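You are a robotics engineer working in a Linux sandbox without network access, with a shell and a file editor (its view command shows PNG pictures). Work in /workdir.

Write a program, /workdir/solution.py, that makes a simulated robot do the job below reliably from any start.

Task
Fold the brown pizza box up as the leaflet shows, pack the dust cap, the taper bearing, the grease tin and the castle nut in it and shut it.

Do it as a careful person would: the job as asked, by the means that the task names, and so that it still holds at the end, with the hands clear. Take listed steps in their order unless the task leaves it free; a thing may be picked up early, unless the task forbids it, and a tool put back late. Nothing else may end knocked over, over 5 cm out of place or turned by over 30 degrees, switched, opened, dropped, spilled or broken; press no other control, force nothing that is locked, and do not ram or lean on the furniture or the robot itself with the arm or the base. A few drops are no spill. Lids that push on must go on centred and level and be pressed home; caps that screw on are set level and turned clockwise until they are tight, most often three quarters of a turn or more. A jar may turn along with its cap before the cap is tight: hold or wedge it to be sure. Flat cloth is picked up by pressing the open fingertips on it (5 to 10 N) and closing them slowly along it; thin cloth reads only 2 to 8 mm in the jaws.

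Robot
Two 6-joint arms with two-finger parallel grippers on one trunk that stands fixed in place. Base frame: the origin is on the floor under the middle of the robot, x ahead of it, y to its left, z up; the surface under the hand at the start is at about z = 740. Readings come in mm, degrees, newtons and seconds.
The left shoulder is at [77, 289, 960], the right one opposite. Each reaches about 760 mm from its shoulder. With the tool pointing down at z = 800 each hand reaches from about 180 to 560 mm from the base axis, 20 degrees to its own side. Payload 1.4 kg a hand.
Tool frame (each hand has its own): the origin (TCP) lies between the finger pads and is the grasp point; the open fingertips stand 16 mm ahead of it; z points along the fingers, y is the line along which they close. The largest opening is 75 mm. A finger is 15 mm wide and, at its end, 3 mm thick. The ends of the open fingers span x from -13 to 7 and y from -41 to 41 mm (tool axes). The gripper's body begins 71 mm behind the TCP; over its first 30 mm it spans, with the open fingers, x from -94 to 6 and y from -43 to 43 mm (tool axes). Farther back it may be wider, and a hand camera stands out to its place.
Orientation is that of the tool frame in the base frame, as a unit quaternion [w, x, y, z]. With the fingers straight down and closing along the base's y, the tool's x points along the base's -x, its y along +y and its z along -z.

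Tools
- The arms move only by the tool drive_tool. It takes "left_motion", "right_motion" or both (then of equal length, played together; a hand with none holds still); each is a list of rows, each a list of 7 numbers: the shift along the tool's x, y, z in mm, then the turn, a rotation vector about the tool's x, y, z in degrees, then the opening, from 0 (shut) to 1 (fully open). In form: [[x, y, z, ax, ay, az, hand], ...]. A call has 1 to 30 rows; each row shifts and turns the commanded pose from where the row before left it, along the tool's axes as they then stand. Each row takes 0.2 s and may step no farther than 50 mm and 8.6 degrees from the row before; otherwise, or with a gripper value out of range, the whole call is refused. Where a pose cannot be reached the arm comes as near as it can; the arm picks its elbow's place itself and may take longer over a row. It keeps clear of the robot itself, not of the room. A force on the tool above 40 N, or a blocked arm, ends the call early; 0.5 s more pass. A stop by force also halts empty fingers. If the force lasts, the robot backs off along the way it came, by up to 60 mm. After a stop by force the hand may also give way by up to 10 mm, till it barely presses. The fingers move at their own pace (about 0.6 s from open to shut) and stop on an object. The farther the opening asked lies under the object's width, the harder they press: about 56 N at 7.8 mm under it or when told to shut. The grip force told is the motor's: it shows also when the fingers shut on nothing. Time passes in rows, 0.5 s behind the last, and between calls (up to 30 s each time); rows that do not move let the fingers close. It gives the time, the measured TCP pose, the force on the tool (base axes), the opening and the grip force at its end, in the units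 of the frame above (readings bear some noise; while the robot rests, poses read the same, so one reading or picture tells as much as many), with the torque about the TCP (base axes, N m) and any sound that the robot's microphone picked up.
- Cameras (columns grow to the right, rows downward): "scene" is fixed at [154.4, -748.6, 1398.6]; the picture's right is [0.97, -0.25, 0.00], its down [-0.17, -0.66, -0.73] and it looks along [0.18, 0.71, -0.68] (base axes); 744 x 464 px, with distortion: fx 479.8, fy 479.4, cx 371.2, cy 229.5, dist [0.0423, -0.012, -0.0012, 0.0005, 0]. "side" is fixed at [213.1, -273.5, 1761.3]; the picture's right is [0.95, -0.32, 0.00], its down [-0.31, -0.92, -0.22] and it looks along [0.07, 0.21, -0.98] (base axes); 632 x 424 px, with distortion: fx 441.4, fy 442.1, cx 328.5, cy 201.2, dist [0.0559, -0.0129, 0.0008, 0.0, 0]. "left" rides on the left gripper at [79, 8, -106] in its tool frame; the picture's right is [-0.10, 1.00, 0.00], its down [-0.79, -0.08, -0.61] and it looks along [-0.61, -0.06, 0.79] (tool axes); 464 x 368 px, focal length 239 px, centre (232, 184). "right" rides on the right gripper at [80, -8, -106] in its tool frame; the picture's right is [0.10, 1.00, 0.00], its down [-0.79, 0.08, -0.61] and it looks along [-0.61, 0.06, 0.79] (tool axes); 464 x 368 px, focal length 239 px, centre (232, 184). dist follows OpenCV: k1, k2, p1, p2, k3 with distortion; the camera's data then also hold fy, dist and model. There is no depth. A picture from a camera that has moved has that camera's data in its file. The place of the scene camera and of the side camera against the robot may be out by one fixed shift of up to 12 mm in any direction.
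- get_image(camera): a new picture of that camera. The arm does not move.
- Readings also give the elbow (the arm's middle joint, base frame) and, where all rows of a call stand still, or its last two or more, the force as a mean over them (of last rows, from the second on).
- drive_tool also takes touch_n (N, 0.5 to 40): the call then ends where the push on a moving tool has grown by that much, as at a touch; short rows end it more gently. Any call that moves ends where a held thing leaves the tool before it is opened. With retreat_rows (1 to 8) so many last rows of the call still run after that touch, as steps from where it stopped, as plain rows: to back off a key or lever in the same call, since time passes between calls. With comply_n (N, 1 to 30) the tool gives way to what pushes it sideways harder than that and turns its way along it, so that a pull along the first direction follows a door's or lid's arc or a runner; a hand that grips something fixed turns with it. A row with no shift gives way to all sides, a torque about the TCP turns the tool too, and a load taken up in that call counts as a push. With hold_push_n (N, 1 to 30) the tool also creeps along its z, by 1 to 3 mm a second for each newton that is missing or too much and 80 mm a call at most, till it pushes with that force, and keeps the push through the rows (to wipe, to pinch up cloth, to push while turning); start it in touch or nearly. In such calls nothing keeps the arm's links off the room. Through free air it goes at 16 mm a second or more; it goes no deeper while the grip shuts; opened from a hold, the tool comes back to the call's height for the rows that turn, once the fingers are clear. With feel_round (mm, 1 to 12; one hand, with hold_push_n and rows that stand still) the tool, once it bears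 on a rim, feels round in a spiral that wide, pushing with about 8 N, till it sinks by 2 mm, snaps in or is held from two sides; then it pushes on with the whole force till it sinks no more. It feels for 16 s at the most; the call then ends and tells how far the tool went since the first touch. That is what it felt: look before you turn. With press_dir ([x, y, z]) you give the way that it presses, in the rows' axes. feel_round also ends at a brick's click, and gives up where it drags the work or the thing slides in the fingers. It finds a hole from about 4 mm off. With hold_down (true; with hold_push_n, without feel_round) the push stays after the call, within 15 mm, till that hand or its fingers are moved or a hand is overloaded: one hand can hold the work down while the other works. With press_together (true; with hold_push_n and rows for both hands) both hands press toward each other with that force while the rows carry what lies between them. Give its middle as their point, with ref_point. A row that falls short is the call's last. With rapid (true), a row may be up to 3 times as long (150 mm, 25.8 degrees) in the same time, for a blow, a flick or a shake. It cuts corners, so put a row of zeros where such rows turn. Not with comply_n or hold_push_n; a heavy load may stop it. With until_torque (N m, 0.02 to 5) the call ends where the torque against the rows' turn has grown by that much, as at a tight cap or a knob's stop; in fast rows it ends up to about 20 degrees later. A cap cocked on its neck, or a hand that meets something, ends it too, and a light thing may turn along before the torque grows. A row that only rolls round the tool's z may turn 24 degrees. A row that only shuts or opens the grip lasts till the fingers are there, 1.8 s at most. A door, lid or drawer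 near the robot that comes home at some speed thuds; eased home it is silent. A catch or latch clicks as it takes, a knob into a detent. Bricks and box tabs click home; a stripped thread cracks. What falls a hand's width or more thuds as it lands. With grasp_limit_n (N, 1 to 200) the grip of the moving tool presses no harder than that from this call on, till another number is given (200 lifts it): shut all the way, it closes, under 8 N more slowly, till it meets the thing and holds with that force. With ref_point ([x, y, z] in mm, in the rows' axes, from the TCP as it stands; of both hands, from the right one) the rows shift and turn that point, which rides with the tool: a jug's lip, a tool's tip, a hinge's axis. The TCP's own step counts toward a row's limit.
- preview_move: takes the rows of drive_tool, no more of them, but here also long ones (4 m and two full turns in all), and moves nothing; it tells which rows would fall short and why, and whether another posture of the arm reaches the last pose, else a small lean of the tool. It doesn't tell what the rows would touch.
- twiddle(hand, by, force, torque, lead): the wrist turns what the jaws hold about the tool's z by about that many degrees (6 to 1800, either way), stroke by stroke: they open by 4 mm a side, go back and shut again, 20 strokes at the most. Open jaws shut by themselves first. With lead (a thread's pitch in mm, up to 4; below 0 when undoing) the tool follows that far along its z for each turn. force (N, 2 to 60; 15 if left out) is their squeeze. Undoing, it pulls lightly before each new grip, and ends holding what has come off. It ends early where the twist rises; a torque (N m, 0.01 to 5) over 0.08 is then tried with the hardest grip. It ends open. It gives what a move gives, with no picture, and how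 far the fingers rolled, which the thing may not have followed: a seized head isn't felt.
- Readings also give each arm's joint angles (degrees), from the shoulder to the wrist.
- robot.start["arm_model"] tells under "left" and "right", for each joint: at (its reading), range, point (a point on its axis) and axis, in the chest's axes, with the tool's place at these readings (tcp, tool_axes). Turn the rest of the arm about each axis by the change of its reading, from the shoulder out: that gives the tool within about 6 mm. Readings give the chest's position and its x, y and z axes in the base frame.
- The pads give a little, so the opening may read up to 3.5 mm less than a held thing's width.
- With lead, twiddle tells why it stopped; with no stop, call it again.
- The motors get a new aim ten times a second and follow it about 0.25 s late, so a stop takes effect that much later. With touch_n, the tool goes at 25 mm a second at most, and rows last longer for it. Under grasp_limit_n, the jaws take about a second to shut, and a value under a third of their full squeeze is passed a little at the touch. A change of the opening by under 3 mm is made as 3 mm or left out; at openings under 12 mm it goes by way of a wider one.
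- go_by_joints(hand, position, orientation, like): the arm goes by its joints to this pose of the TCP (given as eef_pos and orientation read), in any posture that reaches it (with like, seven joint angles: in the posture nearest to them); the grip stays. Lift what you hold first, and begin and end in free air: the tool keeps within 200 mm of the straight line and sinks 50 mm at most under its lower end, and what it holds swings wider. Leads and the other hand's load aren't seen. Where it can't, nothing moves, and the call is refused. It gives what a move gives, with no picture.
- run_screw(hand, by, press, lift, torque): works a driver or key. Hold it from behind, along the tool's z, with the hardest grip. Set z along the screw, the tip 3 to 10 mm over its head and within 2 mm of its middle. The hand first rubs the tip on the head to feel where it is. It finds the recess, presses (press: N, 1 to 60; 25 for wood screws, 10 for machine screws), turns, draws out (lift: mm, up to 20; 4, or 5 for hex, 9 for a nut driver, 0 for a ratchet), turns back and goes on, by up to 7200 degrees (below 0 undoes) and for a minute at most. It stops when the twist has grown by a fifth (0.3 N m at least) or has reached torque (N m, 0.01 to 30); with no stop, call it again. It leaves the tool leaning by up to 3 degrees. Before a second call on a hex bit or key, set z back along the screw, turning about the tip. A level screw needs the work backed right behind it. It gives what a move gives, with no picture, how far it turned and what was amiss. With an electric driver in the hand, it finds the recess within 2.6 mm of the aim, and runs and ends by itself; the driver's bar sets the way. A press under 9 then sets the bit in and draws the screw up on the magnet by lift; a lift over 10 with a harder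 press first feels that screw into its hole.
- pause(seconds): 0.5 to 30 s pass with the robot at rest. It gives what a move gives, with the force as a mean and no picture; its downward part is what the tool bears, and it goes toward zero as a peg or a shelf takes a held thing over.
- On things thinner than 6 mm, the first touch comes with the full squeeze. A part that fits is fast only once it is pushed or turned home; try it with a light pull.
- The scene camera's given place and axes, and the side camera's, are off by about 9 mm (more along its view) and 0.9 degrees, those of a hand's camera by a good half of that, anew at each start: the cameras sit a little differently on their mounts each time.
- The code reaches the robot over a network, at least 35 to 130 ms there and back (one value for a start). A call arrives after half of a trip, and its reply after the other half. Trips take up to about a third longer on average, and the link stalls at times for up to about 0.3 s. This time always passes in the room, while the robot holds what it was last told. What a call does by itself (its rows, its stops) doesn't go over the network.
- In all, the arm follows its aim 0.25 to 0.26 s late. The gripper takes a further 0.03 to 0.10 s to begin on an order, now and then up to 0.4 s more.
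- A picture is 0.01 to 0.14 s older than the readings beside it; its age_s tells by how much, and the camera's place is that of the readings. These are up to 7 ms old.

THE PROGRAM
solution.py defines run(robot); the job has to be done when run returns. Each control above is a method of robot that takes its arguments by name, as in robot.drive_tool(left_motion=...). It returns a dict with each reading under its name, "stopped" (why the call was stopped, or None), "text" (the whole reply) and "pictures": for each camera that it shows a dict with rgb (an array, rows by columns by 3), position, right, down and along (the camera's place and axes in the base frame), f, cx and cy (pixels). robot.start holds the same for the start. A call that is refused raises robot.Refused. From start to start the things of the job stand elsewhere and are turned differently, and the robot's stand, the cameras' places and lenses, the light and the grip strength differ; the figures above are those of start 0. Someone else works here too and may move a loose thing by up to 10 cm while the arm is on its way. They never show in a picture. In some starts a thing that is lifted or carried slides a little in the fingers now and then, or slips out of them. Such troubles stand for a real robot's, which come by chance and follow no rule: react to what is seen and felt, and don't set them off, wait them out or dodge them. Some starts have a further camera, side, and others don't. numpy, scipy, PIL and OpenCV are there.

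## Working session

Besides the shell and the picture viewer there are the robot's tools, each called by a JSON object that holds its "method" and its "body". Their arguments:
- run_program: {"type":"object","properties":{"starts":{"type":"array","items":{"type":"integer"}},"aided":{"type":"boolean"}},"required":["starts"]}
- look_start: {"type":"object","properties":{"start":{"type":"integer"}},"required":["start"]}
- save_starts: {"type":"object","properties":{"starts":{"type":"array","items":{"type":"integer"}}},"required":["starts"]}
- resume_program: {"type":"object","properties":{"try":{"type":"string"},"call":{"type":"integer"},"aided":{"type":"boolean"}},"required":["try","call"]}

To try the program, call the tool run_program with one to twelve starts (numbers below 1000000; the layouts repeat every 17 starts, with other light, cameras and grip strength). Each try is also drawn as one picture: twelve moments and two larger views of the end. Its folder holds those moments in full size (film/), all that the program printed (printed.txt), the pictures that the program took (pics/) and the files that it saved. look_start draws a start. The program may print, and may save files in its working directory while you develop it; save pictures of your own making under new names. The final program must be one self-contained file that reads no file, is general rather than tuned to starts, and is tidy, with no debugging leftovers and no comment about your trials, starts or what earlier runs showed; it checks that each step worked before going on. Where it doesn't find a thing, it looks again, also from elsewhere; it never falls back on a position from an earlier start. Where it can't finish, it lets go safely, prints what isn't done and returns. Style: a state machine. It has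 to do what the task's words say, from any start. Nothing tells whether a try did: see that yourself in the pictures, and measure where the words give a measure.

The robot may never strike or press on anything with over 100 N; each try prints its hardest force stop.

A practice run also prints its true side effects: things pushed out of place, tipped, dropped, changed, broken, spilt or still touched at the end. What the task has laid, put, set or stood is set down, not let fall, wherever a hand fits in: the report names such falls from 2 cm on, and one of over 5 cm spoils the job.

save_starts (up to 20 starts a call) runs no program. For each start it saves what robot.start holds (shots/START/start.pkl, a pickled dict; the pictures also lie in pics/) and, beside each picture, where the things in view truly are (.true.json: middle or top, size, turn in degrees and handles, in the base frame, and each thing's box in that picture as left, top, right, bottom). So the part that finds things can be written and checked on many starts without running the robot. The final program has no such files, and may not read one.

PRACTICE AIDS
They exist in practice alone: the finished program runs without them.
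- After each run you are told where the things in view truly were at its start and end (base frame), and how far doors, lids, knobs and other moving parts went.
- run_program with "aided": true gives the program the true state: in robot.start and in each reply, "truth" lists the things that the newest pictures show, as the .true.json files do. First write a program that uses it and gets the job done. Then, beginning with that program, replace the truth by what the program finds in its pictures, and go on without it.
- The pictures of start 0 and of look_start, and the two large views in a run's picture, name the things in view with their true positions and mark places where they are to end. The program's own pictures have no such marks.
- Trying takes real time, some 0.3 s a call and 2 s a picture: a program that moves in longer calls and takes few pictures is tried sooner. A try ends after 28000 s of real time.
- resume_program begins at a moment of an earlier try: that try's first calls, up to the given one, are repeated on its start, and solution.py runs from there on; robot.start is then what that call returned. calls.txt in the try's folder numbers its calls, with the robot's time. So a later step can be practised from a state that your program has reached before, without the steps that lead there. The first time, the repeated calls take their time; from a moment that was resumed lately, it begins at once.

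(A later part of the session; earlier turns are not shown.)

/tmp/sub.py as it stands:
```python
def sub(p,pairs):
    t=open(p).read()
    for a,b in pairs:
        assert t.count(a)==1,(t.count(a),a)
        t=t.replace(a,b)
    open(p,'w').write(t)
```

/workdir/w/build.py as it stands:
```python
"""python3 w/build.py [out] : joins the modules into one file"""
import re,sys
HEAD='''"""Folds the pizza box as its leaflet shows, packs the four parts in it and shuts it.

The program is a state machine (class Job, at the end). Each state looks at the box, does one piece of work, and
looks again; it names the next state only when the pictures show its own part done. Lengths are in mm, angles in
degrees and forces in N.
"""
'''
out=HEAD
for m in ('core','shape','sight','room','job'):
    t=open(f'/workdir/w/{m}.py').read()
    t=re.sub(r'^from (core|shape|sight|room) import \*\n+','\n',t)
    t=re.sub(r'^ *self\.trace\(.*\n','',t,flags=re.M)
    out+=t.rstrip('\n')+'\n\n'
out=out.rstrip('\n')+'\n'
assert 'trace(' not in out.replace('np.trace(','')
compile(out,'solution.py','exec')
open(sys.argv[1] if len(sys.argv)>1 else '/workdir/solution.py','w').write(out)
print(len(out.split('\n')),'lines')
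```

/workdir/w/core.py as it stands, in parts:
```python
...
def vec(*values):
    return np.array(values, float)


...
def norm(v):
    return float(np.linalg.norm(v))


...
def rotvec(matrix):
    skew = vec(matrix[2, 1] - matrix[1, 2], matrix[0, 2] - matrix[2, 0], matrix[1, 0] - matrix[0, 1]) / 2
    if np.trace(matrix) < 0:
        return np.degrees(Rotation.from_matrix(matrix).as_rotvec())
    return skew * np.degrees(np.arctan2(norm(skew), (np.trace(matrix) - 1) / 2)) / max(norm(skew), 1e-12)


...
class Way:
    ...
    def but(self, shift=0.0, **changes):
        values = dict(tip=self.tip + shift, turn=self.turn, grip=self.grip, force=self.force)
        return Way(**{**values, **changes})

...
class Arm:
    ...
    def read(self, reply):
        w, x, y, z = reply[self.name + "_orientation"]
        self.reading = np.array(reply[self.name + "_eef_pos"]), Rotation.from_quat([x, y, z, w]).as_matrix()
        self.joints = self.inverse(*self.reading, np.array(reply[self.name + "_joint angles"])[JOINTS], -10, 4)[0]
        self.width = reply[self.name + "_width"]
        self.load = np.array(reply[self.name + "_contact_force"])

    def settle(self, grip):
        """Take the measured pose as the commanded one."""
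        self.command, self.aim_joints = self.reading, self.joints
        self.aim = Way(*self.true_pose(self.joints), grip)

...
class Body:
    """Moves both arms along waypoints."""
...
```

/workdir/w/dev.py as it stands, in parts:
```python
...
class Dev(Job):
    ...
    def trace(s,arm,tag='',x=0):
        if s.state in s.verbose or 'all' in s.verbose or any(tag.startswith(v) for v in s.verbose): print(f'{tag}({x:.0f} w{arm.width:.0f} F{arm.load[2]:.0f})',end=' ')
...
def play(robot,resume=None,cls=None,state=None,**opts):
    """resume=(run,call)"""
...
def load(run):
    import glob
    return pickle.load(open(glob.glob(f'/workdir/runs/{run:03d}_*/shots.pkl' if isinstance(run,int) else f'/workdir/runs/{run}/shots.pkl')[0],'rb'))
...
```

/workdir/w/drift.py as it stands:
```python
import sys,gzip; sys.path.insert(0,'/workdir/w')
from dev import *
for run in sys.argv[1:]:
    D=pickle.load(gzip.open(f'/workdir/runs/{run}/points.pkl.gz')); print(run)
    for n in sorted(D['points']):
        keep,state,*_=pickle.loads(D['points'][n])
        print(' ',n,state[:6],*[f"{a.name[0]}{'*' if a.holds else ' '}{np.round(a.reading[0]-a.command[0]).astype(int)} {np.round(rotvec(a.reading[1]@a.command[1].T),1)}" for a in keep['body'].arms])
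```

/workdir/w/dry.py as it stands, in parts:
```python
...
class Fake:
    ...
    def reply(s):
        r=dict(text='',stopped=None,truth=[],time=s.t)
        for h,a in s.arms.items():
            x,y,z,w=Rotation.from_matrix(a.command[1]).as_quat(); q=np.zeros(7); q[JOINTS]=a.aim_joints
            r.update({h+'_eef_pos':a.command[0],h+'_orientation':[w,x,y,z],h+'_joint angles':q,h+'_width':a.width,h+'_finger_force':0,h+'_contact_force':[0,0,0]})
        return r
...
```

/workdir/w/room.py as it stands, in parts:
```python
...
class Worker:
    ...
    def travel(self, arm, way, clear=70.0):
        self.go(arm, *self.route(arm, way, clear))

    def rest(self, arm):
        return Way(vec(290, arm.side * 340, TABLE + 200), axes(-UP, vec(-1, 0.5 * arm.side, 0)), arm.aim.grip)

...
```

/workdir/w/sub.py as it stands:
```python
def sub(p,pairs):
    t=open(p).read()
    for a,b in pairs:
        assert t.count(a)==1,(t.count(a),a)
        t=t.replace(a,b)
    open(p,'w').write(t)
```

```bash
cd /workdir; export OMP_NUM_THREADS=1 OPENBLAS_NUM_THREADS=1; ls runs/094_start42; sed -n 446,472p runs/094_start42/calls.txt | cut -c1-260; python3 w/drift.py 094_start42 | awk 'NR%2==1' | cut -c1-120
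```

```text
calls.txt
film
film.png
pics
points.pkl.gz
printed.txt
shots.pkl
solution.py
446 1009.3 s drive_tool
447 1009.4 s get_image
448 1011.4 s drive_tool
449 1025.2 s drive_tool
450 1026.1 s drive_tool
451 1027.7 s drive_tool
452 1029.3 s drive_tool
453 1030.5 s drive_tool
454 1034.7 s drive_tool
455 1038.7 s drive_tool
456 1041.3 s drive_tool
457 1043.1 s drive_tool
458 1044.5 s drive_tool
459 1045.8 s drive_tool
460 1047.0 s drive_tool
461 1048.5 s drive_tool
462 1050.3 s drive_tool
463 1052.0 s drive_tool
464 1056.3 s drive_tool
465 1058.7 s drive_tool
466 1061.3 s drive_tool
467 1067.1 s drive_tool
468 1072.3 s drive_tool
469 1074.5 s drive_tool
470 1076.5 s drive_tool
471 1078.5 s drive_tool
472 1078.5 s get_image
094_start42
  75 cleari l [-1  0  1] [-0.3  0.2  0.3] r [-1  1  0] [ 0.1  0.1 -0.4]
  102 cleari l [ 0  0 -3] [-0.3  0.5 -0.4] r [0 0 3] [-0.1  0.1  0.3]
  131 placin l [1 1 0] [-0.2  0.2  0.2] r [ 1 -2  0] [-0.2  0.2  0.1]
  170 placin l [ 1  1 -1] [-0.2  0.  -0.6] r [0 0 1] [-0.3 -0.2 -0.1]
  237 sides l [1 1 0] [ 0.2 -0.2 -0.1] r [ 1 -1  1] [-0.3 -0.   0.5]
  255 sides l [ 1  1 -2] [-0.2  0.  -0.6] r [ 1 -1  2] [-0.2 -0.   0.1]
  293 sides l [1 1 0] [-0.4 -0.2 -0.7] r [1 1 2] [ 0.1 -0.1 -0.1]
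  314 sides l [0 0 1] [-0.3 -0.  -0.5] r [ 2 -1  2] [ 0.2 -0.2  0.1]
  351 ears l [2 0 2] [-0.4  0.1 -0.7] r [1 0 1] [0.1 0.  0.3]
  388 ears l [3 0 1] [-0.6 -0.1 -0.7] r [1 2 2] [-0.   0.1  0.3]
  425 front_ l [2 1 2] [-0.5  0.  -0.6] r [3 1 0] [ 0.1 -0.3 -0.2]
  448 front_ l [2 0 3] [-0.2 -0.1 -0.9] r [1 1 2] [-0.1 -0.2  0.1]
  480 back_w l [-2  0  4] [ 1.3  0.6 -0.1] r [ 0  0 -1] [ 0.2 -0.3 -0.3]
  501 wings l [-3 -1  5] [1.6 0.8 0.4] r*[0 0 1] [-0.1  0.1 -0.1]
  516 wings l [-3 -1  4] [1.9 0.7 0.5] r*[-1  1  1] [ 0.1  0.2 -0.1]
  531 flap l [-4 -2  4] [1.8 0.6 0.5] r*[-1  1  1] [0.  0.2 0.1]
  546 flap l [-3  2 -1] [1.9 0.8 0.6] r*[0 0 1] [0.2 0.  0.3]
  555 packin l [-3 -2  5] [ 1.3  0.9 -0.2] r [-1 -1 -3] [0.1 0.1 0.2]
  584 packin l [-4 -2  5] [ 1.4  0.8 -0.1] r [-1 -1 -1] [ 0.   0.2 -0.2]
  614 packin l [-2  4 -9] [1.6 0.6 0.6] r [-2 -2 -2] [ 0.   0.  -0.3]
  639 shutti l [-3  2 -6] [1.7 1.  0.5] r [ 3 -2 -3] [-0.3 -0.1  0.1]
  654 shutti l [-1 -1  5] [ 1.3  0.5 -0.4] r [-1 -1 -3] [-0.1  0.4 -0.2]
```

```bash
cd /workdir; sed -n 1,175p w/room.py
```

```text
from sight import *

# ------------------------------------------------------- moving and looking

PARTS = {"dust cap": "steel", "taper bearing": "steel", "grease tin": "red", "castle nut": "brass"}

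# Views of the table for the left hand: the camera's x and y, those of the place it faces, and the hand's heading.
SURVEY = ((190, 200, 290, 200, -0.7), (360, 200, 580, 200, -0.7), (360, 320, 690, 220, -0.7), (360, 320, 690, 420, -0.7),
          (190, 320, 410, 320, 0))
SECOND_SURVEY = ((190, 80, 290, 80, -0.7), (360, 200, 690, 100, -0.7), (360, 320, 690, 320, 0), (190, 440, 290, 440, 0.7),
                 (190, 200, 410, 300, -0.7))


def wall_points(ys, feet, lean, top):
    return np.array([(foot + lean * height, y, TABLE + height) for y, foot in zip(ys, feet) for height in range(0, top, 12)])


def first_best(choices, merit, enough):
    """The first choice whose merit is enough, or else the best."""
    best = None
    for choice in choices:
        value = merit(choice)
        if value >= enough:
            return choice
        best = (value, choice) if best is None or value > best[0] else best
    return best[1]


class Worker:
    """Knows what is in the room, gets the hands about in it, and looks at it."""

    def __init__(self, robot):
        self.robot, self.body = robot, Body(robot)
        self.calibration = Calibration(self.body.arms)
        self.box, self.doubts, self.locked, self.measured = None, {}, (), False
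        self.parts, self.pictures = {}, []
        self.edge = self.table = self.not_table = None
        self.wall = wall_points(np.arange(-700, 700, 12), np.full(120, 530), 0.33, 270)  # kept off until the table is mapped

    @staticmethod
    def expect(holds, otherwise):
        if not holds:
            raise Trouble(otherwise)

    # ---- the box's frame
    @property
    def front(self):
        """The arm on the side of the front wall."""
        return self.body.arms[self.box.flip > 0]

    @property
    def rear(self):
        return self.body.other(self.front)

    def at(self, u, v, w=0.0):
        return self.box.point(vec(u, v, w))

    def held(self, z, x):
        return axes(self.box.direction(z), self.box.direction(x))

    def leaning(self, side, lean, outward=(0, 0, 0), tilt=0.0):
        """Tool axes for a hand that leans to its camera's side, and tilts outward."""
        return self.held(-UP - vec(*side) * tan(lean) - vec(*outward) * tan(tilt) / cos(lean), side)

    # ---- moving
    def go(self, arm, *ways, **options):
        self.body.move({arm: list(ways)}, **options)

    def obstacles(self, box=True, but=None):
        """Points on the things that a hand must keep clear of."""
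        held = [arm.holds for arm in self.body.arms]
        parts = [place + vec(24 * cos(a), 24 * sin(a), 18) for name, place in self.parts.items()
                 if name != but and name not in held for a in range(0, 360, 30)]
        return cKDTree(np.vstack([self.wall, *parts, *([self.box.cloud()] if self.box and box else [])]))

    def gap(self, arm, ways, obstacles):
        """How near the hand comes, along waypoints, to the obstacles or the other hand."""
        other = self.body.other(arm)
        theirs, joints, least = other.balls(other.aim, other.aim_joints)[0], arm.aim_joints * vec(1, 1, 1, 1, 1, 0), 99.0
        for way in ways:
            balls, joints = arm.balls(way, joints)
            apart = np.linalg.norm(balls[:, None, :3] - theirs[:, :3], axis=2) - theirs[:, 3]
            least = min(least, (np.minimum(obstacles.query(balls[:, :3])[0], apart.min(1)) - balls[:, 3]).min())
        return least

    def route(self, arm, way, clear):
        """Up, across and down to a waypoint, as low as is safe, if need be by way of the hand's resting place."""
        start, obstacles, best = arm.aim.but(force=NO_FORCE), self.obstacles(), (-np.inf, [])
        for stops in ([], [self.rest(arm)]):
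            for more_up, more_down in ((0, 0), (30, 30), (90, 0), (0, 90), (70, 70), (120, 120), (170, 170)):
                lifted = start.but(UP * max(0.0, TABLE + clear + more_up - start.tip[2]))
                above = way.but(UP * max(0.0, TABLE + clear + more_down - way.tip[2]))
                legs = [lifted, *stops, above]
                path = [lifted, *[step.but(grip=way.grip) for a, b in zip(legs, legs[1:]) for step in arm.swing(a, b)]]
                safety = min(3 * arm.leeway(path[1:]), self.gap(arm, path[1:-1], obstacles), 12.0)
                if safety > best[0] + 0.5:
                    best = safety, path
                if safety == 12.0:
                    break
            if best[0] > 6:
                break
        self.expect(best[0] > 0, f"the {arm.name} hand finds no free way to {way.tip.round()}")
        above = best[1][-1].tip[2] - way.tip[2]
        return best[1] + [way.but(UP * min(above, 12.0)), way.but(pace=4)] * bool(above > 0)

    def travel(self, arm, way, clear=70.0):
        self.go(arm, *self.route(arm, way, clear))

    def rest(self, arm):
        return Way(vec(290, arm.side * 340, TABLE + 200), axes(-UP, vec(-1, 0.5 * arm.side, 0)), arm.aim.grip)

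    def resting(self, arm):
        return norm(arm.aim.tip - self.rest(arm).tip) < 5

    def park(self, *arms):
        """Bring the given hands, or all empty ones, to their resting places."""
        for arm in arms or [arm for arm in self.body.arms if not arm.holds]:
            if not self.resting(arm):
                self.travel(arm, self.rest(arm).but(grip=0))

    # ---- looking
    def picture(self, camera):
        """A new picture from a hand's camera, or from a fixed one given by its name."""
        arm = None if isinstance(camera, str) else camera
        name = arm.name if arm else camera
        picture = Picture(self.robot.get_image(camera=name)["pictures"][name], arm)
        if arm:
            other = self.body.other(arm)
            picture.hide(other.balls(other.now, other.joints)[0])
        return picture

    def view(self, arm, target, *choices, aside=26):
        """A picture of target, which lies aside degrees off the fingers' direction. Each choice is a place for the
        camera and the side of the hand that it is on; the first is taken for which there is room, or one near it."""
        ways, obstacles = [], self.obstacles()
        for nearer, inward in ((0, 0), (20, 0), (-25, 0), (0, 40), (45, 0), (0, 80), (45, 80), (0, 140), (45, 140), (45, 200)):
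            for eye, side in choices:
                eye = eye + inward * unit((arm.points[0] - eye) * LEVEL)
                sight = unit(target - eye)
                outward = unit(side - sight * (side @ sight))
                turn = axes(sight * cos(aside) + outward * sin(aside), outward)
                ways.append(Way(eye + nearer * sight - turn @ arm.mount[0], turn, 0))
        return self.picture_from(arm, first_best(ways, lambda way: min(3 * arm.leeway([way]), self.gap(arm, [way], obstacles)), 20))

    def picture_from(self, arm, way):
        self.go(arm, *self.route(arm, way, 70.0), way, way)
        return self.picture(arm)

    def find_blank(self):
        """Search all pictures for the flat blank, whichever way its lid points."""
        self.park()
        cameras = [name for name in ("scene", "side") if name in self.robot.start["pictures"]]
        pictures = [self.picture(camera) for camera in cameras]
        for views in (SURVEY[:1], SECOND_SURVEY[:2]):
            pictures += self.survey(views)
            box, score, _ = max((spot_blank(pictures, flip) for flip in (1, -1)), key=lambda found: found[2])
            if score > 0.4:
                return box
        raise Trouble("the blank is not to be seen")

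    def varied_views(self, arm, count, margin):
        """Poses as varied as those of the work, from which the hand's camera sees much of the blank."""
        chance, obstacles, ways = np.random.default_rng(int(self.body.reply["time"])), self.obstacles(), []
        lens = Picture(self.robot.start["pictures"][arm.name], arm)
        for _ in range(4000):
            tip = vec(chance.uniform(260, 460), arm.side * chance.uniform(-90, 300), TABLE + chance.uniform(50 + margin, 200))
            heading = arm.side * chance.uniform(-45, 110)
            way = Way(tip, axes(vec(*chance.uniform(-0.7, 0.7, 2), -1), vec(-cos(heading), sin(heading), 0)), 0)
            if 3 * arm.leeway([way]) < margin or self.gap(arm, [way], obstacles) < margin:
                continue
            lens.eye, lens.turn = way.tip + way.turn @ arm.mount[0], way.turn @ arm.mount[1]
            if np.isfinite(lens.sample(lens.tone, lens.project(self.box.outline(lens.eye)[2])[None])).sum() > 130:
                ways.append(way)
            if len(ways) == count:
                break
```

```bash
cd /workdir; export OMP_NUM_THREADS=1 OPENBLAS_NUM_THREADS=1
cat > w/x96.py <<'EOF'
from dev import *
import dev
def go(robot):
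    if robot.start['time']<1100:
        old=Body.take
        def take(s,reply):
            r=old(s,reply); a=s.arms[0]
            if reply.get('stopped'): print('\nSTOP',reply['stopped'][:260],[l[:200] for l in reply['text'].split('\n') if 'command' in l][:1])
            return r
        Body.take=take
        mv=Body.move
        def move(s,paths,*a,**k):
            mv(s,paths,*a,**k); x=s.arms[0]
            if x in paths: print(s.robot.n,np.round(x.reading[0]-x.command[0]).astype(int),np.round(rotvec(x.reading[1]@x.command[1].T),1),end='; ')
        Body.move=move
        play(robot,resume=('094_start42',448),state='front_wall',until='back_wall')
    else: play(robot, resume=('095_start42',724), state='shutting', verbose=('all',))
EOF
cat > solution.py <<'EOF'
import sys; sys.path.insert(0,'/workdir/w')
from x96 import *
def run(robot): go(robot)
EOF
sed -n 724p runs/095_start42/calls.txt
```

```text
724 1636.6 s drive_tool
```

{"method": "resume_program", "body": {"try": "094_start42", "call": 448, "aided": true}}

```text
start 42: the program ran to its end; ended at 1079 s after 24 calls; force stops 0; side effects: none; picture: runs/096_start42/film.png
truly, at the start (base frame, mm): brown pizza box middle [310.0, 134.0, 741.0], turned 6.0 degrees; dust cap middle [244.0, -224.0, 749.0], turned -77.0 degrees; brown pizza box inside top [310.0, 135.0, 743.0], turned 6.0 degrees; taper bearing middle [537.0, -282.0, 749.0], turned 155.0 degrees; grease tin middle [256.0, 552.0, 749.0], turned -93.0 degrees; castle nut middle [469.0, 321.0, 749.0], turned 14.0 degrees; brown pizza box wall top middle [325.0, -9.0, 741.0], turned to -0.0 degrees (shut 90.0, open 0.0); brown pizza box back wall middle [298.0, 248.0, 741.0], turned to -0.0 degrees (shut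 90.0, open 0.0); brown pizza box front wall middle [322.0, 19.0, 741.0], turned to -0.0 degrees (shut 90.0, open 0.0); brown pizza box left front ear middle [214.0, 8.0, 741.0], turned to -0.0 degrees (shut 90.0, open 0.0); brown pizza box inner wall middle [329.0, -38.0, 741.0], turned to -0.0 degrees (shut 90.0, open 0.0); brown pizza box lid middle [286.0, 357.0, 741.0], turned to 0.0 degrees (shut 90.0, open 0.0); brown pizza box right back ear middle [407.0, 259.0, 741.0], turned to 0.0 degrees (shut 90.0, open 0.0); brown pizza box right lid wing middle [385.0, 371.0, 741.0], turned to 0.0 degrees (shut 90.0, open 0.0); brown pizza box left lid wing middle [187.0, 349.0, 741.0], turned to 0.0 degrees (shut 90.0, open 0.0); brown pizza box left back ear middle [189.0, 235.0, 741.0], turned to 0.0 degrees (shut 90.0, open 0.0)
truly, at the end (base frame, mm): brown pizza box middle [372.0, -51.0, 742.0], turned 2.0 degrees; dust cap middle [364.0, -421.0, 749.0], turned -91.0 degrees; brown pizza box inside top [372.0, -49.0, 743.0], turned 2.0 degrees; taper bearing middle [272.0, -456.0, 749.0], turned 177.0 degrees; grease tin middle [256.0, 552.0, 749.0], turned -93.0 degrees; castle nut middle [400.0, 495.0, 749.0], turned 30.0 degrees; brown pizza box lid flap middle [360.0, 278.0, 742.0], turned to 0.0 degrees (shut 90.0, open 0.0); brown pizza box left lid wing middle [265.0, 173.0, 742.0], turned to 0.1 degrees (shut 90.0, open 0.0); brown pizza box wall top middle [375.0, -137.0, 792.0], turned to 91.6 degrees (shut 90.0, open 0.0); brown pizza box lid middle [364.0, 173.0, 741.0], turned to 0.0 degrees (shut 90.0, open 0.0); brown pizza box left front ear middle [320.0, -138.0, 767.0], turned to 89.6 degrees (shut 90.0, open 0.0); brown pizza box front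 wall middle [375.0, -140.0, 767.0], turned to 89.5 degrees (shut 90.0, open 0.0); brown pizza box inner wall middle [374.0, -133.0, 767.0], turned to 87.6 degrees (shut 90.0, open 0.0); brown pizza box right front ear middle [429.0, -135.0, 767.0], turned to 89.6 degrees (shut 90.0, open 0.0); brown pizza box right lid wing middle [463.0, 180.0, 742.0], turned to 1.3 degrees (shut 90.0, open 0.0); brown pizza box left side middle [288.0, -54.0, 767.0], turned to 90.1 degrees (shut 90.0, open 0.0)
truly, parts that move: brown pizza box wall top turns from 90 (shut) to 0 (open) degrees: -0 at the start, -0.2 to 98.2 on the way, 91.6 at the end; brown pizza box back wall turns from 90 (shut) to 0 (open) degrees: -0 at the start, -2.3 to 12.9 on the way, -0 at the end; brown pizza box front wall turns from 90 (shut) to 0 (open) degrees: -0 at the start, -0.4 to 90.7 on the way, 89.5 at the end; brown pizza box left front ear turns from 90 (shut) to 0 (open) degrees: -0 at the start, -74 to 152.5 on the way, 89.6 at the end; brown pizza box inner wall turns from 90 (shut) to 0 (open) degrees: -0 at the start, -0 to 91.6 on the way, 87.6 at the end; brown pizza box lid turns from 90 (shut) to 0 (open) degrees: 0 at the start, 0 to 0.2 on the way, 0 at the end; brown pizza box right back ear turns from 90 (shut) to 0 (open) degrees: 0 at the start, -74.9 to 152.2 on the way, 88 at the end; brown pizza box right lid wing turns from 90 (shut) to 0 (open) degrees: 0 at the start, 0 to 1.4 on the way, 1.3 at the end

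#448 front_wall t1011 450 [0 0 4] [ 0.1  0.2 -0.1]; 451 [ 1 -2  6] [-0.5 -0.4 -0.3]; 452 [ 16 -27  22] [-7.4 -3.9 -1.7]; 453 [ 21 -36  27] [-9.7 -4.5 -2.2]; 455 [ 20 -34  26] [-9.3 -4.4 -2. ]; 456 [ 19 -31  25] [-8.9 -4.2 -1.9]; 457 [ 19 -31  25] [-8.8 -4.2 -1.8]; 458 [ 19 -31  25] [-8.8 -4.2 -1.7]; 459 [ 19 -31  25] [-8.7 -4.1 -1.9]; 460 [ 20 -33  25] [-9.2 -4.3 -2. ]; 461 [ 20 -33  25] [-9.2 -4.3 -2. ]; >heard: click, click 467 [-3 -1  1] [-0.1  0.2 -0.5]; 468 [ 2 -1  1] [-0.1  0.3 -0.6]; 
#471 back_wall t1075 
!The box is folded, packed and shut. 
end #472 t1079 cpu0
```

```bash
cd /workdir; export OMP_NUM_THREADS=1 OPENBLAS_NUM_THREADS=1
python3 - <<'EOF'
exec(open('/workdir/w/sub.py').read())
sub('/workdir/w/core.py',[('''    @property
    def now(self):
''','''    @property
    def adrift(self):
        """In free air: whether the measured pose lies farther from the commanded one than friction explains."""
        return norm(self.reading[0] - self.command[0]) > 5.5 or norm(rotvec(self.reading[1].T @ self.command[1])) > 1.25

    @property
    def now(self):
''')])
sub('/workdir/w/room.py',[('''                self.travel(arm, self.rest(arm).but(grip=0))
''','''                self.travel(arm, self.rest(arm).but(grip=0))
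                if arm.adrift:
                    self.trace(arm, "adrift", norm(arm.reading[0] - arm.command[0]))
                    arm.settle(0)
''')])
EOF
python3 - <<'EOF'
import sys,gzip,glob; sys.path.insert(0,'/workdir/w')
from dev import *
for run in ['094_start42','094_start44','095_start42']:
    D=pickle.load(gzip.open(f'/workdir/runs/{run}/points.pkl.gz')); out=[]
    for n in sorted(D['points']):
        keep,state,*_=pickle.loads(D['points'][n])
        for a in keep['body'].arms:
            if norm(a.aim.tip-vec(290,a.side*340,940))<5: out.append((n,a.name[0],round(norm(a.reading[0]-a.command[0]),1),round(norm(rotvec(a.reading[1]@a.command[1].T)),1)))
    print(run,out)
EOF
```

```text
094_start42 [(75, 'l', 1.5, 0.5), (75, 'r', 1.3, 0.5), (102, 'r', 2.6, 0.3), (117, 'l', 1.6, 0.4), (131, 'l', 1.5, 0.3), (142, 'l', 1.2, 1.0), (142, 'r', 1.9, 0.6), (170, 'l', 1.6, 0.7), (170, 'r', 1.3, 0.3), (194, 'l', 2.4, 0.8), (194, 'r', 2.7, 0.3), (237, 'l', 1.5, 0.3), (237, 'r', 2.0, 0.6), (245, 'l', 1.5, 0.1), (255, 'l', 2.0, 0.6), (255, 'r', 2.8, 0.2), (293, 'l', 1.4, 0.8), (293, 'r', 2.3, 0.2), (314, 'l', 1.2, 0.6), (314, 'r', 3.0, 0.3), (351, 'l', 3.1, 0.8), (351, 'r', 1.5, 0.3), (388, 'l', 2.9, 0.9), (388, 'r', 3.4, 0.3), (425, 'l', 2.8, 0.8), (425, 'r', 2.8, 0.4), (448, 'l', 3.4, 0.9), (448, 'r', 2.9, 0.2), (470, 'l', 6.2, 1.3), (480, 'l', 4.4, 1.4), (480, 'r', 0.9, 0.5), (501, 'l', 6.3, 1.9), (516, 'l', 5.1, 2.1), (531, 'l', 6.4, 2.0), (540, 'l', 5.1, 2.2), (554, 'l', 6.5, 1.7), (555, 'l', 6.5, 1.7), (569, 'l', 6.6, 1.7), (584, 'l', 6.6, 1.6), (599, 'r', 2.8, 0.3), (614, 'r', 2.8, 0.3), (624, 'l', 5.5, 1.6), (624, 'r', 1.9, 0.4), (650, 'l', 5.3, 1.4), (650, 'r', 2.6, 0.6), (654, 'l', 5.4, 1.5), (664, 'l', 5.6, 1.5), (664, 'r', 2.2, 0.5)]
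094_start44 [(75, 'l', 2.2, 0.3), (75, 'r', 2.5, 0.5), (89, 'l', 2.3, 0.3), (104, 'r', 3.1, 0.4), (118, 'r', 3.0, 0.3), (128, 'l', 3.1, 0.5), (128, 'r', 3.3, 0.6), (156, 'l', 2.1, 0.7), (156, 'r', 4.4, 0.5), (182, 'l', 3.9, 0.6), (182, 'r', 1.0, 0.6), (225, 'l', 2.1, 0.4), (225, 'r', 0.5, 0.3), (232, 'l', 2.1, 0.5), (242, 'l', 4.9, 0.6), (242, 'r', 1.2, 0.5), (280, 'l', 4.3, 0.4), (280, 'r', 2.6, 0.6), (301, 'l', 3.1, 0.3), (301, 'r', 2.4, 0.4), (337, 'l', 5.7, 0.4), (337, 'r', 2.2, 0.6), (373, 'l', 5.0, 0.2), (373, 'r', 2.9, 0.5), (408, 'l', 4.6, 0.4), (408, 'r', 3.1, 0.5), (430, 'l', 3.8, 0.3), (430, 'r', 2.5, 0.5), (451, 'l', 5.6, 1.4), (461, 'l', 5.9, 1.1), (461, 'r', 3.4, 0.4), (482, 'l', 5.6, 1.6), (497, 'l', 7.6, 1.8), (512, 'l', 6.4, 1.8), (521, 'l', 9.1, 1.6), (535, 'l', 6.1, 1.3), (536, 'l', 6.2, 1.4), (551, 'l', 6.2, 1.2), (574, 'l', 1.5, 0.4), (574, 'r', 1.3, 0.4), (590, 'l', 1.5, 0.4), (606, 'r', 2.0, 0.2), (622, 'r', 1.5, 0.1), (632, 'l', 0.8, 0.5), (632, 'r', 3.4, 0.4), (658, 'l', 2.5, 0.3), (658, 'r', 2.0, 0.5), (662, 'l', 2.4, 0.3), (672, 'l', 1.9, 0.7), (672, 'r', 3.3, 0.3)]
095_start42 [(555, 'l', 6.5, 1.7), (580, 'l', 1.1, 0.3), (580, 'r', 3.7, 1.0), (596, 'l', 0.9, 0.3), (621, 'l', 0.6, 0.2), (621, 'r', 1.9, 0.6), (635, 'l', 0.8, 0.2), (650, 'r', 0.7, 0.3), (660, 'l', 2.2, 0.3), (660, 'r', 2.6, 1.0), (675, 'r', 2.2, 0.9), (700, 'l', 2.5, 0.8), (700, 'r', 2.2, 0.2), (714, 'r', 2.0, 0.2), (724, 'l', 2.3, 0.8), (724, 'r', 1.6, 0.1), (740, 'l', 4.7, 1.0), (740, 'r', 3.4, 0.4), (766, 'l', 5.4, 1.0), (766, 'r', 2.2, 0.3), (770, 'l', 5.4, 0.9), (780, 'l', 4.6, 1.2), (780, 'r', 0.6, 0.4)]
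```

{"method": "resume_program", "body": {"try": "095_start42", "call": 724, "aided": true}}

```text
start 42: the program ran to its end; ended at 1755 s after 46 calls; force stops 0; side effects: kit dust cap was dropped, not set down; kit bearing was dropped, not set down; dust cap was let fall 6 cm into its place; taper bearing was let fall 6 cm into its place; picture: runs/097_start42/film.png
truly, at the start (base frame, mm): brown pizza box middle [310.0, 134.0, 741.0], turned 6.0 degrees; dust cap middle [244.0, -224.0, 749.0], turned -77.0 degrees; brown pizza box inside top [310.0, 135.0, 743.0], turned 6.0 degrees; taper bearing middle [537.0, -282.0, 749.0], turned 155.0 degrees; grease tin middle [256.0, 552.0, 749.0], turned -93.0 degrees; castle nut middle [469.0, 321.0, 749.0], turned 14.0 degrees; brown pizza box wall top middle [325.0, -9.0, 741.0], turned to -0.0 degrees (shut 90.0, open 0.0); brown pizza box back wall middle [298.0, 248.0, 741.0], turned to -0.0 degrees (shut 90.0, open 0.0); brown pizza box front wall middle [322.0, 19.0, 741.0], turned to -0.0 degrees (shut 90.0, open 0.0); brown pizza box left front ear middle [214.0, 8.0, 741.0], turned to -0.0 degrees (shut 90.0, open 0.0); brown pizza box inner wall middle [329.0, -38.0, 741.0], turned to -0.0 degrees (shut 90.0, open 0.0); brown pizza box lid middle [286.0, 357.0, 741.0], turned to 0.0 degrees (shut 90.0, open 0.0); brown pizza box right back ear middle [407.0, 259.0, 741.0], turned to 0.0 degrees (shut 90.0, open 0.0); brown pizza box right lid wing middle [385.0, 371.0, 741.0], turned to 0.0 degrees (shut 90.0, open 0.0); brown pizza box left lid wing middle [187.0, 349.0, 741.0], turned to 0.0 degrees (shut 90.0, open 0.0); brown pizza box left back ear middle [189.0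, 235.0, 741.0], turned to 0.0 degrees (shut 90.0, open 0.0)
truly, at the end (base frame, mm): brown pizza box middle [388.0, -66.0, 741.0], turned -4.0 degrees; brown pizza box inside top [388.0, -64.0, 743.0], turned -4.0 degrees; taper bearing middle [361.0, -92.0, 752.0], turned -83.0 degrees; grease tin middle [428.0, -33.0, 753.0], turned -55.0 degrees; castle nut middle [361.0, -29.0, 752.0], turned -79.0 degrees; brown pizza box wall top middle [382.0, -152.0, 793.0], turned to 88.2 degrees (shut 90.0, open 0.0); brown pizza box front wall middle [381.0, -155.0, 767.0], turned to 89.4 degrees (shut 90.0, open 0.0); brown pizza box lid flap middle [382.0, -143.0, 774.0], turned to 87.8 degrees (shut 90.0, open 0.0); brown pizza box inner wall middle [382.0, -148.0, 768.0], turned to 91.0 degrees (shut 90.0, open 0.0); brown pizza box left lid wing middle [309.0, -56.0, 774.0], turned to 90.9 degrees (shut 90.0, open 0.0); brown pizza box left side middle [304.0, -60.0, 767.0], turned to 90.0 degrees (shut 90.0, open 0.0); brown pizza box lid middle [389.0, -59.0, 794.0], turned to 91.8 degrees (shut 90.0, open 0.0); brown pizza box left back ear middle [339.0, 24.0, 767.0], turned to 89.5 degrees (shut 90.0, open 0.0); brown pizza box right lid wing middle [467.0, -68.0, 774.0], turned to 90.3 degrees (shut 90.0, open 0.0); brown pizza box right side middle [472.0, -72.0, 767.0], turned to 89.2 degrees (shut 90.0, open 0.0); brown pizza box back wall middle [395.0, 24.0, 767.0], turned to 87.5 degrees (shut 90.0, open 0.0)
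truly, parts that move: brown pizza box wall top turns from 90 (shut) to 0 (open) degrees: -0 at the start, -0 to 91.1 on the way, 88.2 at the end; brown pizza box back wall turns from 90 (shut) to 0 (open) degrees: -0 at the start, -0 to 87.5 on the way, 87.5 at the end; brown pizza box front wall turns from 90 (shut) to 0 (open) degrees: -0 at the start, -0 to 90.1 on the way, 89.4 at the end; brown pizza box left front ear turns from 90 (shut) to 0 (open) degrees: -0 at the start, -0 to 89.7 on the way, 89.6 at the end; brown pizza box inner wall turns from 90 (shut) to 0 (open) degrees: -0 at the start, -0 to 91 on the way, 91 at the end; brown pizza box lid turns from 90 (shut) to 0 (open) degrees: 0 at the start, 0 to 91.8 on the way, 91.8 at the end; brown pizza box right back ear turns from 90 (shut) to 0 (open) degrees: 0 at the start, 0 to 89.4 on the way, 89.4 at the end; brown pizza box right lid wing turns from 90 (shut) to 0 (open) degrees: 0 at the start, 0 to 91.6 on the way, 90.3 at the end

#724 shutting t1637 lid[1. 0. 2.](0 w0 F1) backed(0 w39 F1) tuck(0 w28 F2) in(0 w28 F3) down(0 w31 F7) [756 B87 L91 fl88+15] pressed(53 w50 F3) [770 B87 L92 fl88+15 nb90-4 fb89-4] 
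!The box is folded, packed and shut. 
end #770 t1755 cpu11
```

```bash
cd /workdir; export OMP_NUM_THREADS=1 OPENBLAS_NUM_THREADS=1
timeout 500 python3 w/dry.py 3 2>&1 | tail -5 | cut -c1-400; python3 w/build.py; cp solution.py w/built_098.py; awk 'length>132' solution.py | wc -l; python3 -m pyflakes solution.py 2>&1 | head
```

```text
!The box is folded, packed and shut. 3 t 1277 calls 466 pics 90 cpu 69 {'rock gap': 0} ['dust cap', 'taper bearing', 'grease tin', 'castle nut']
2031 lines
0
python3.13: No module named pyflakes
```

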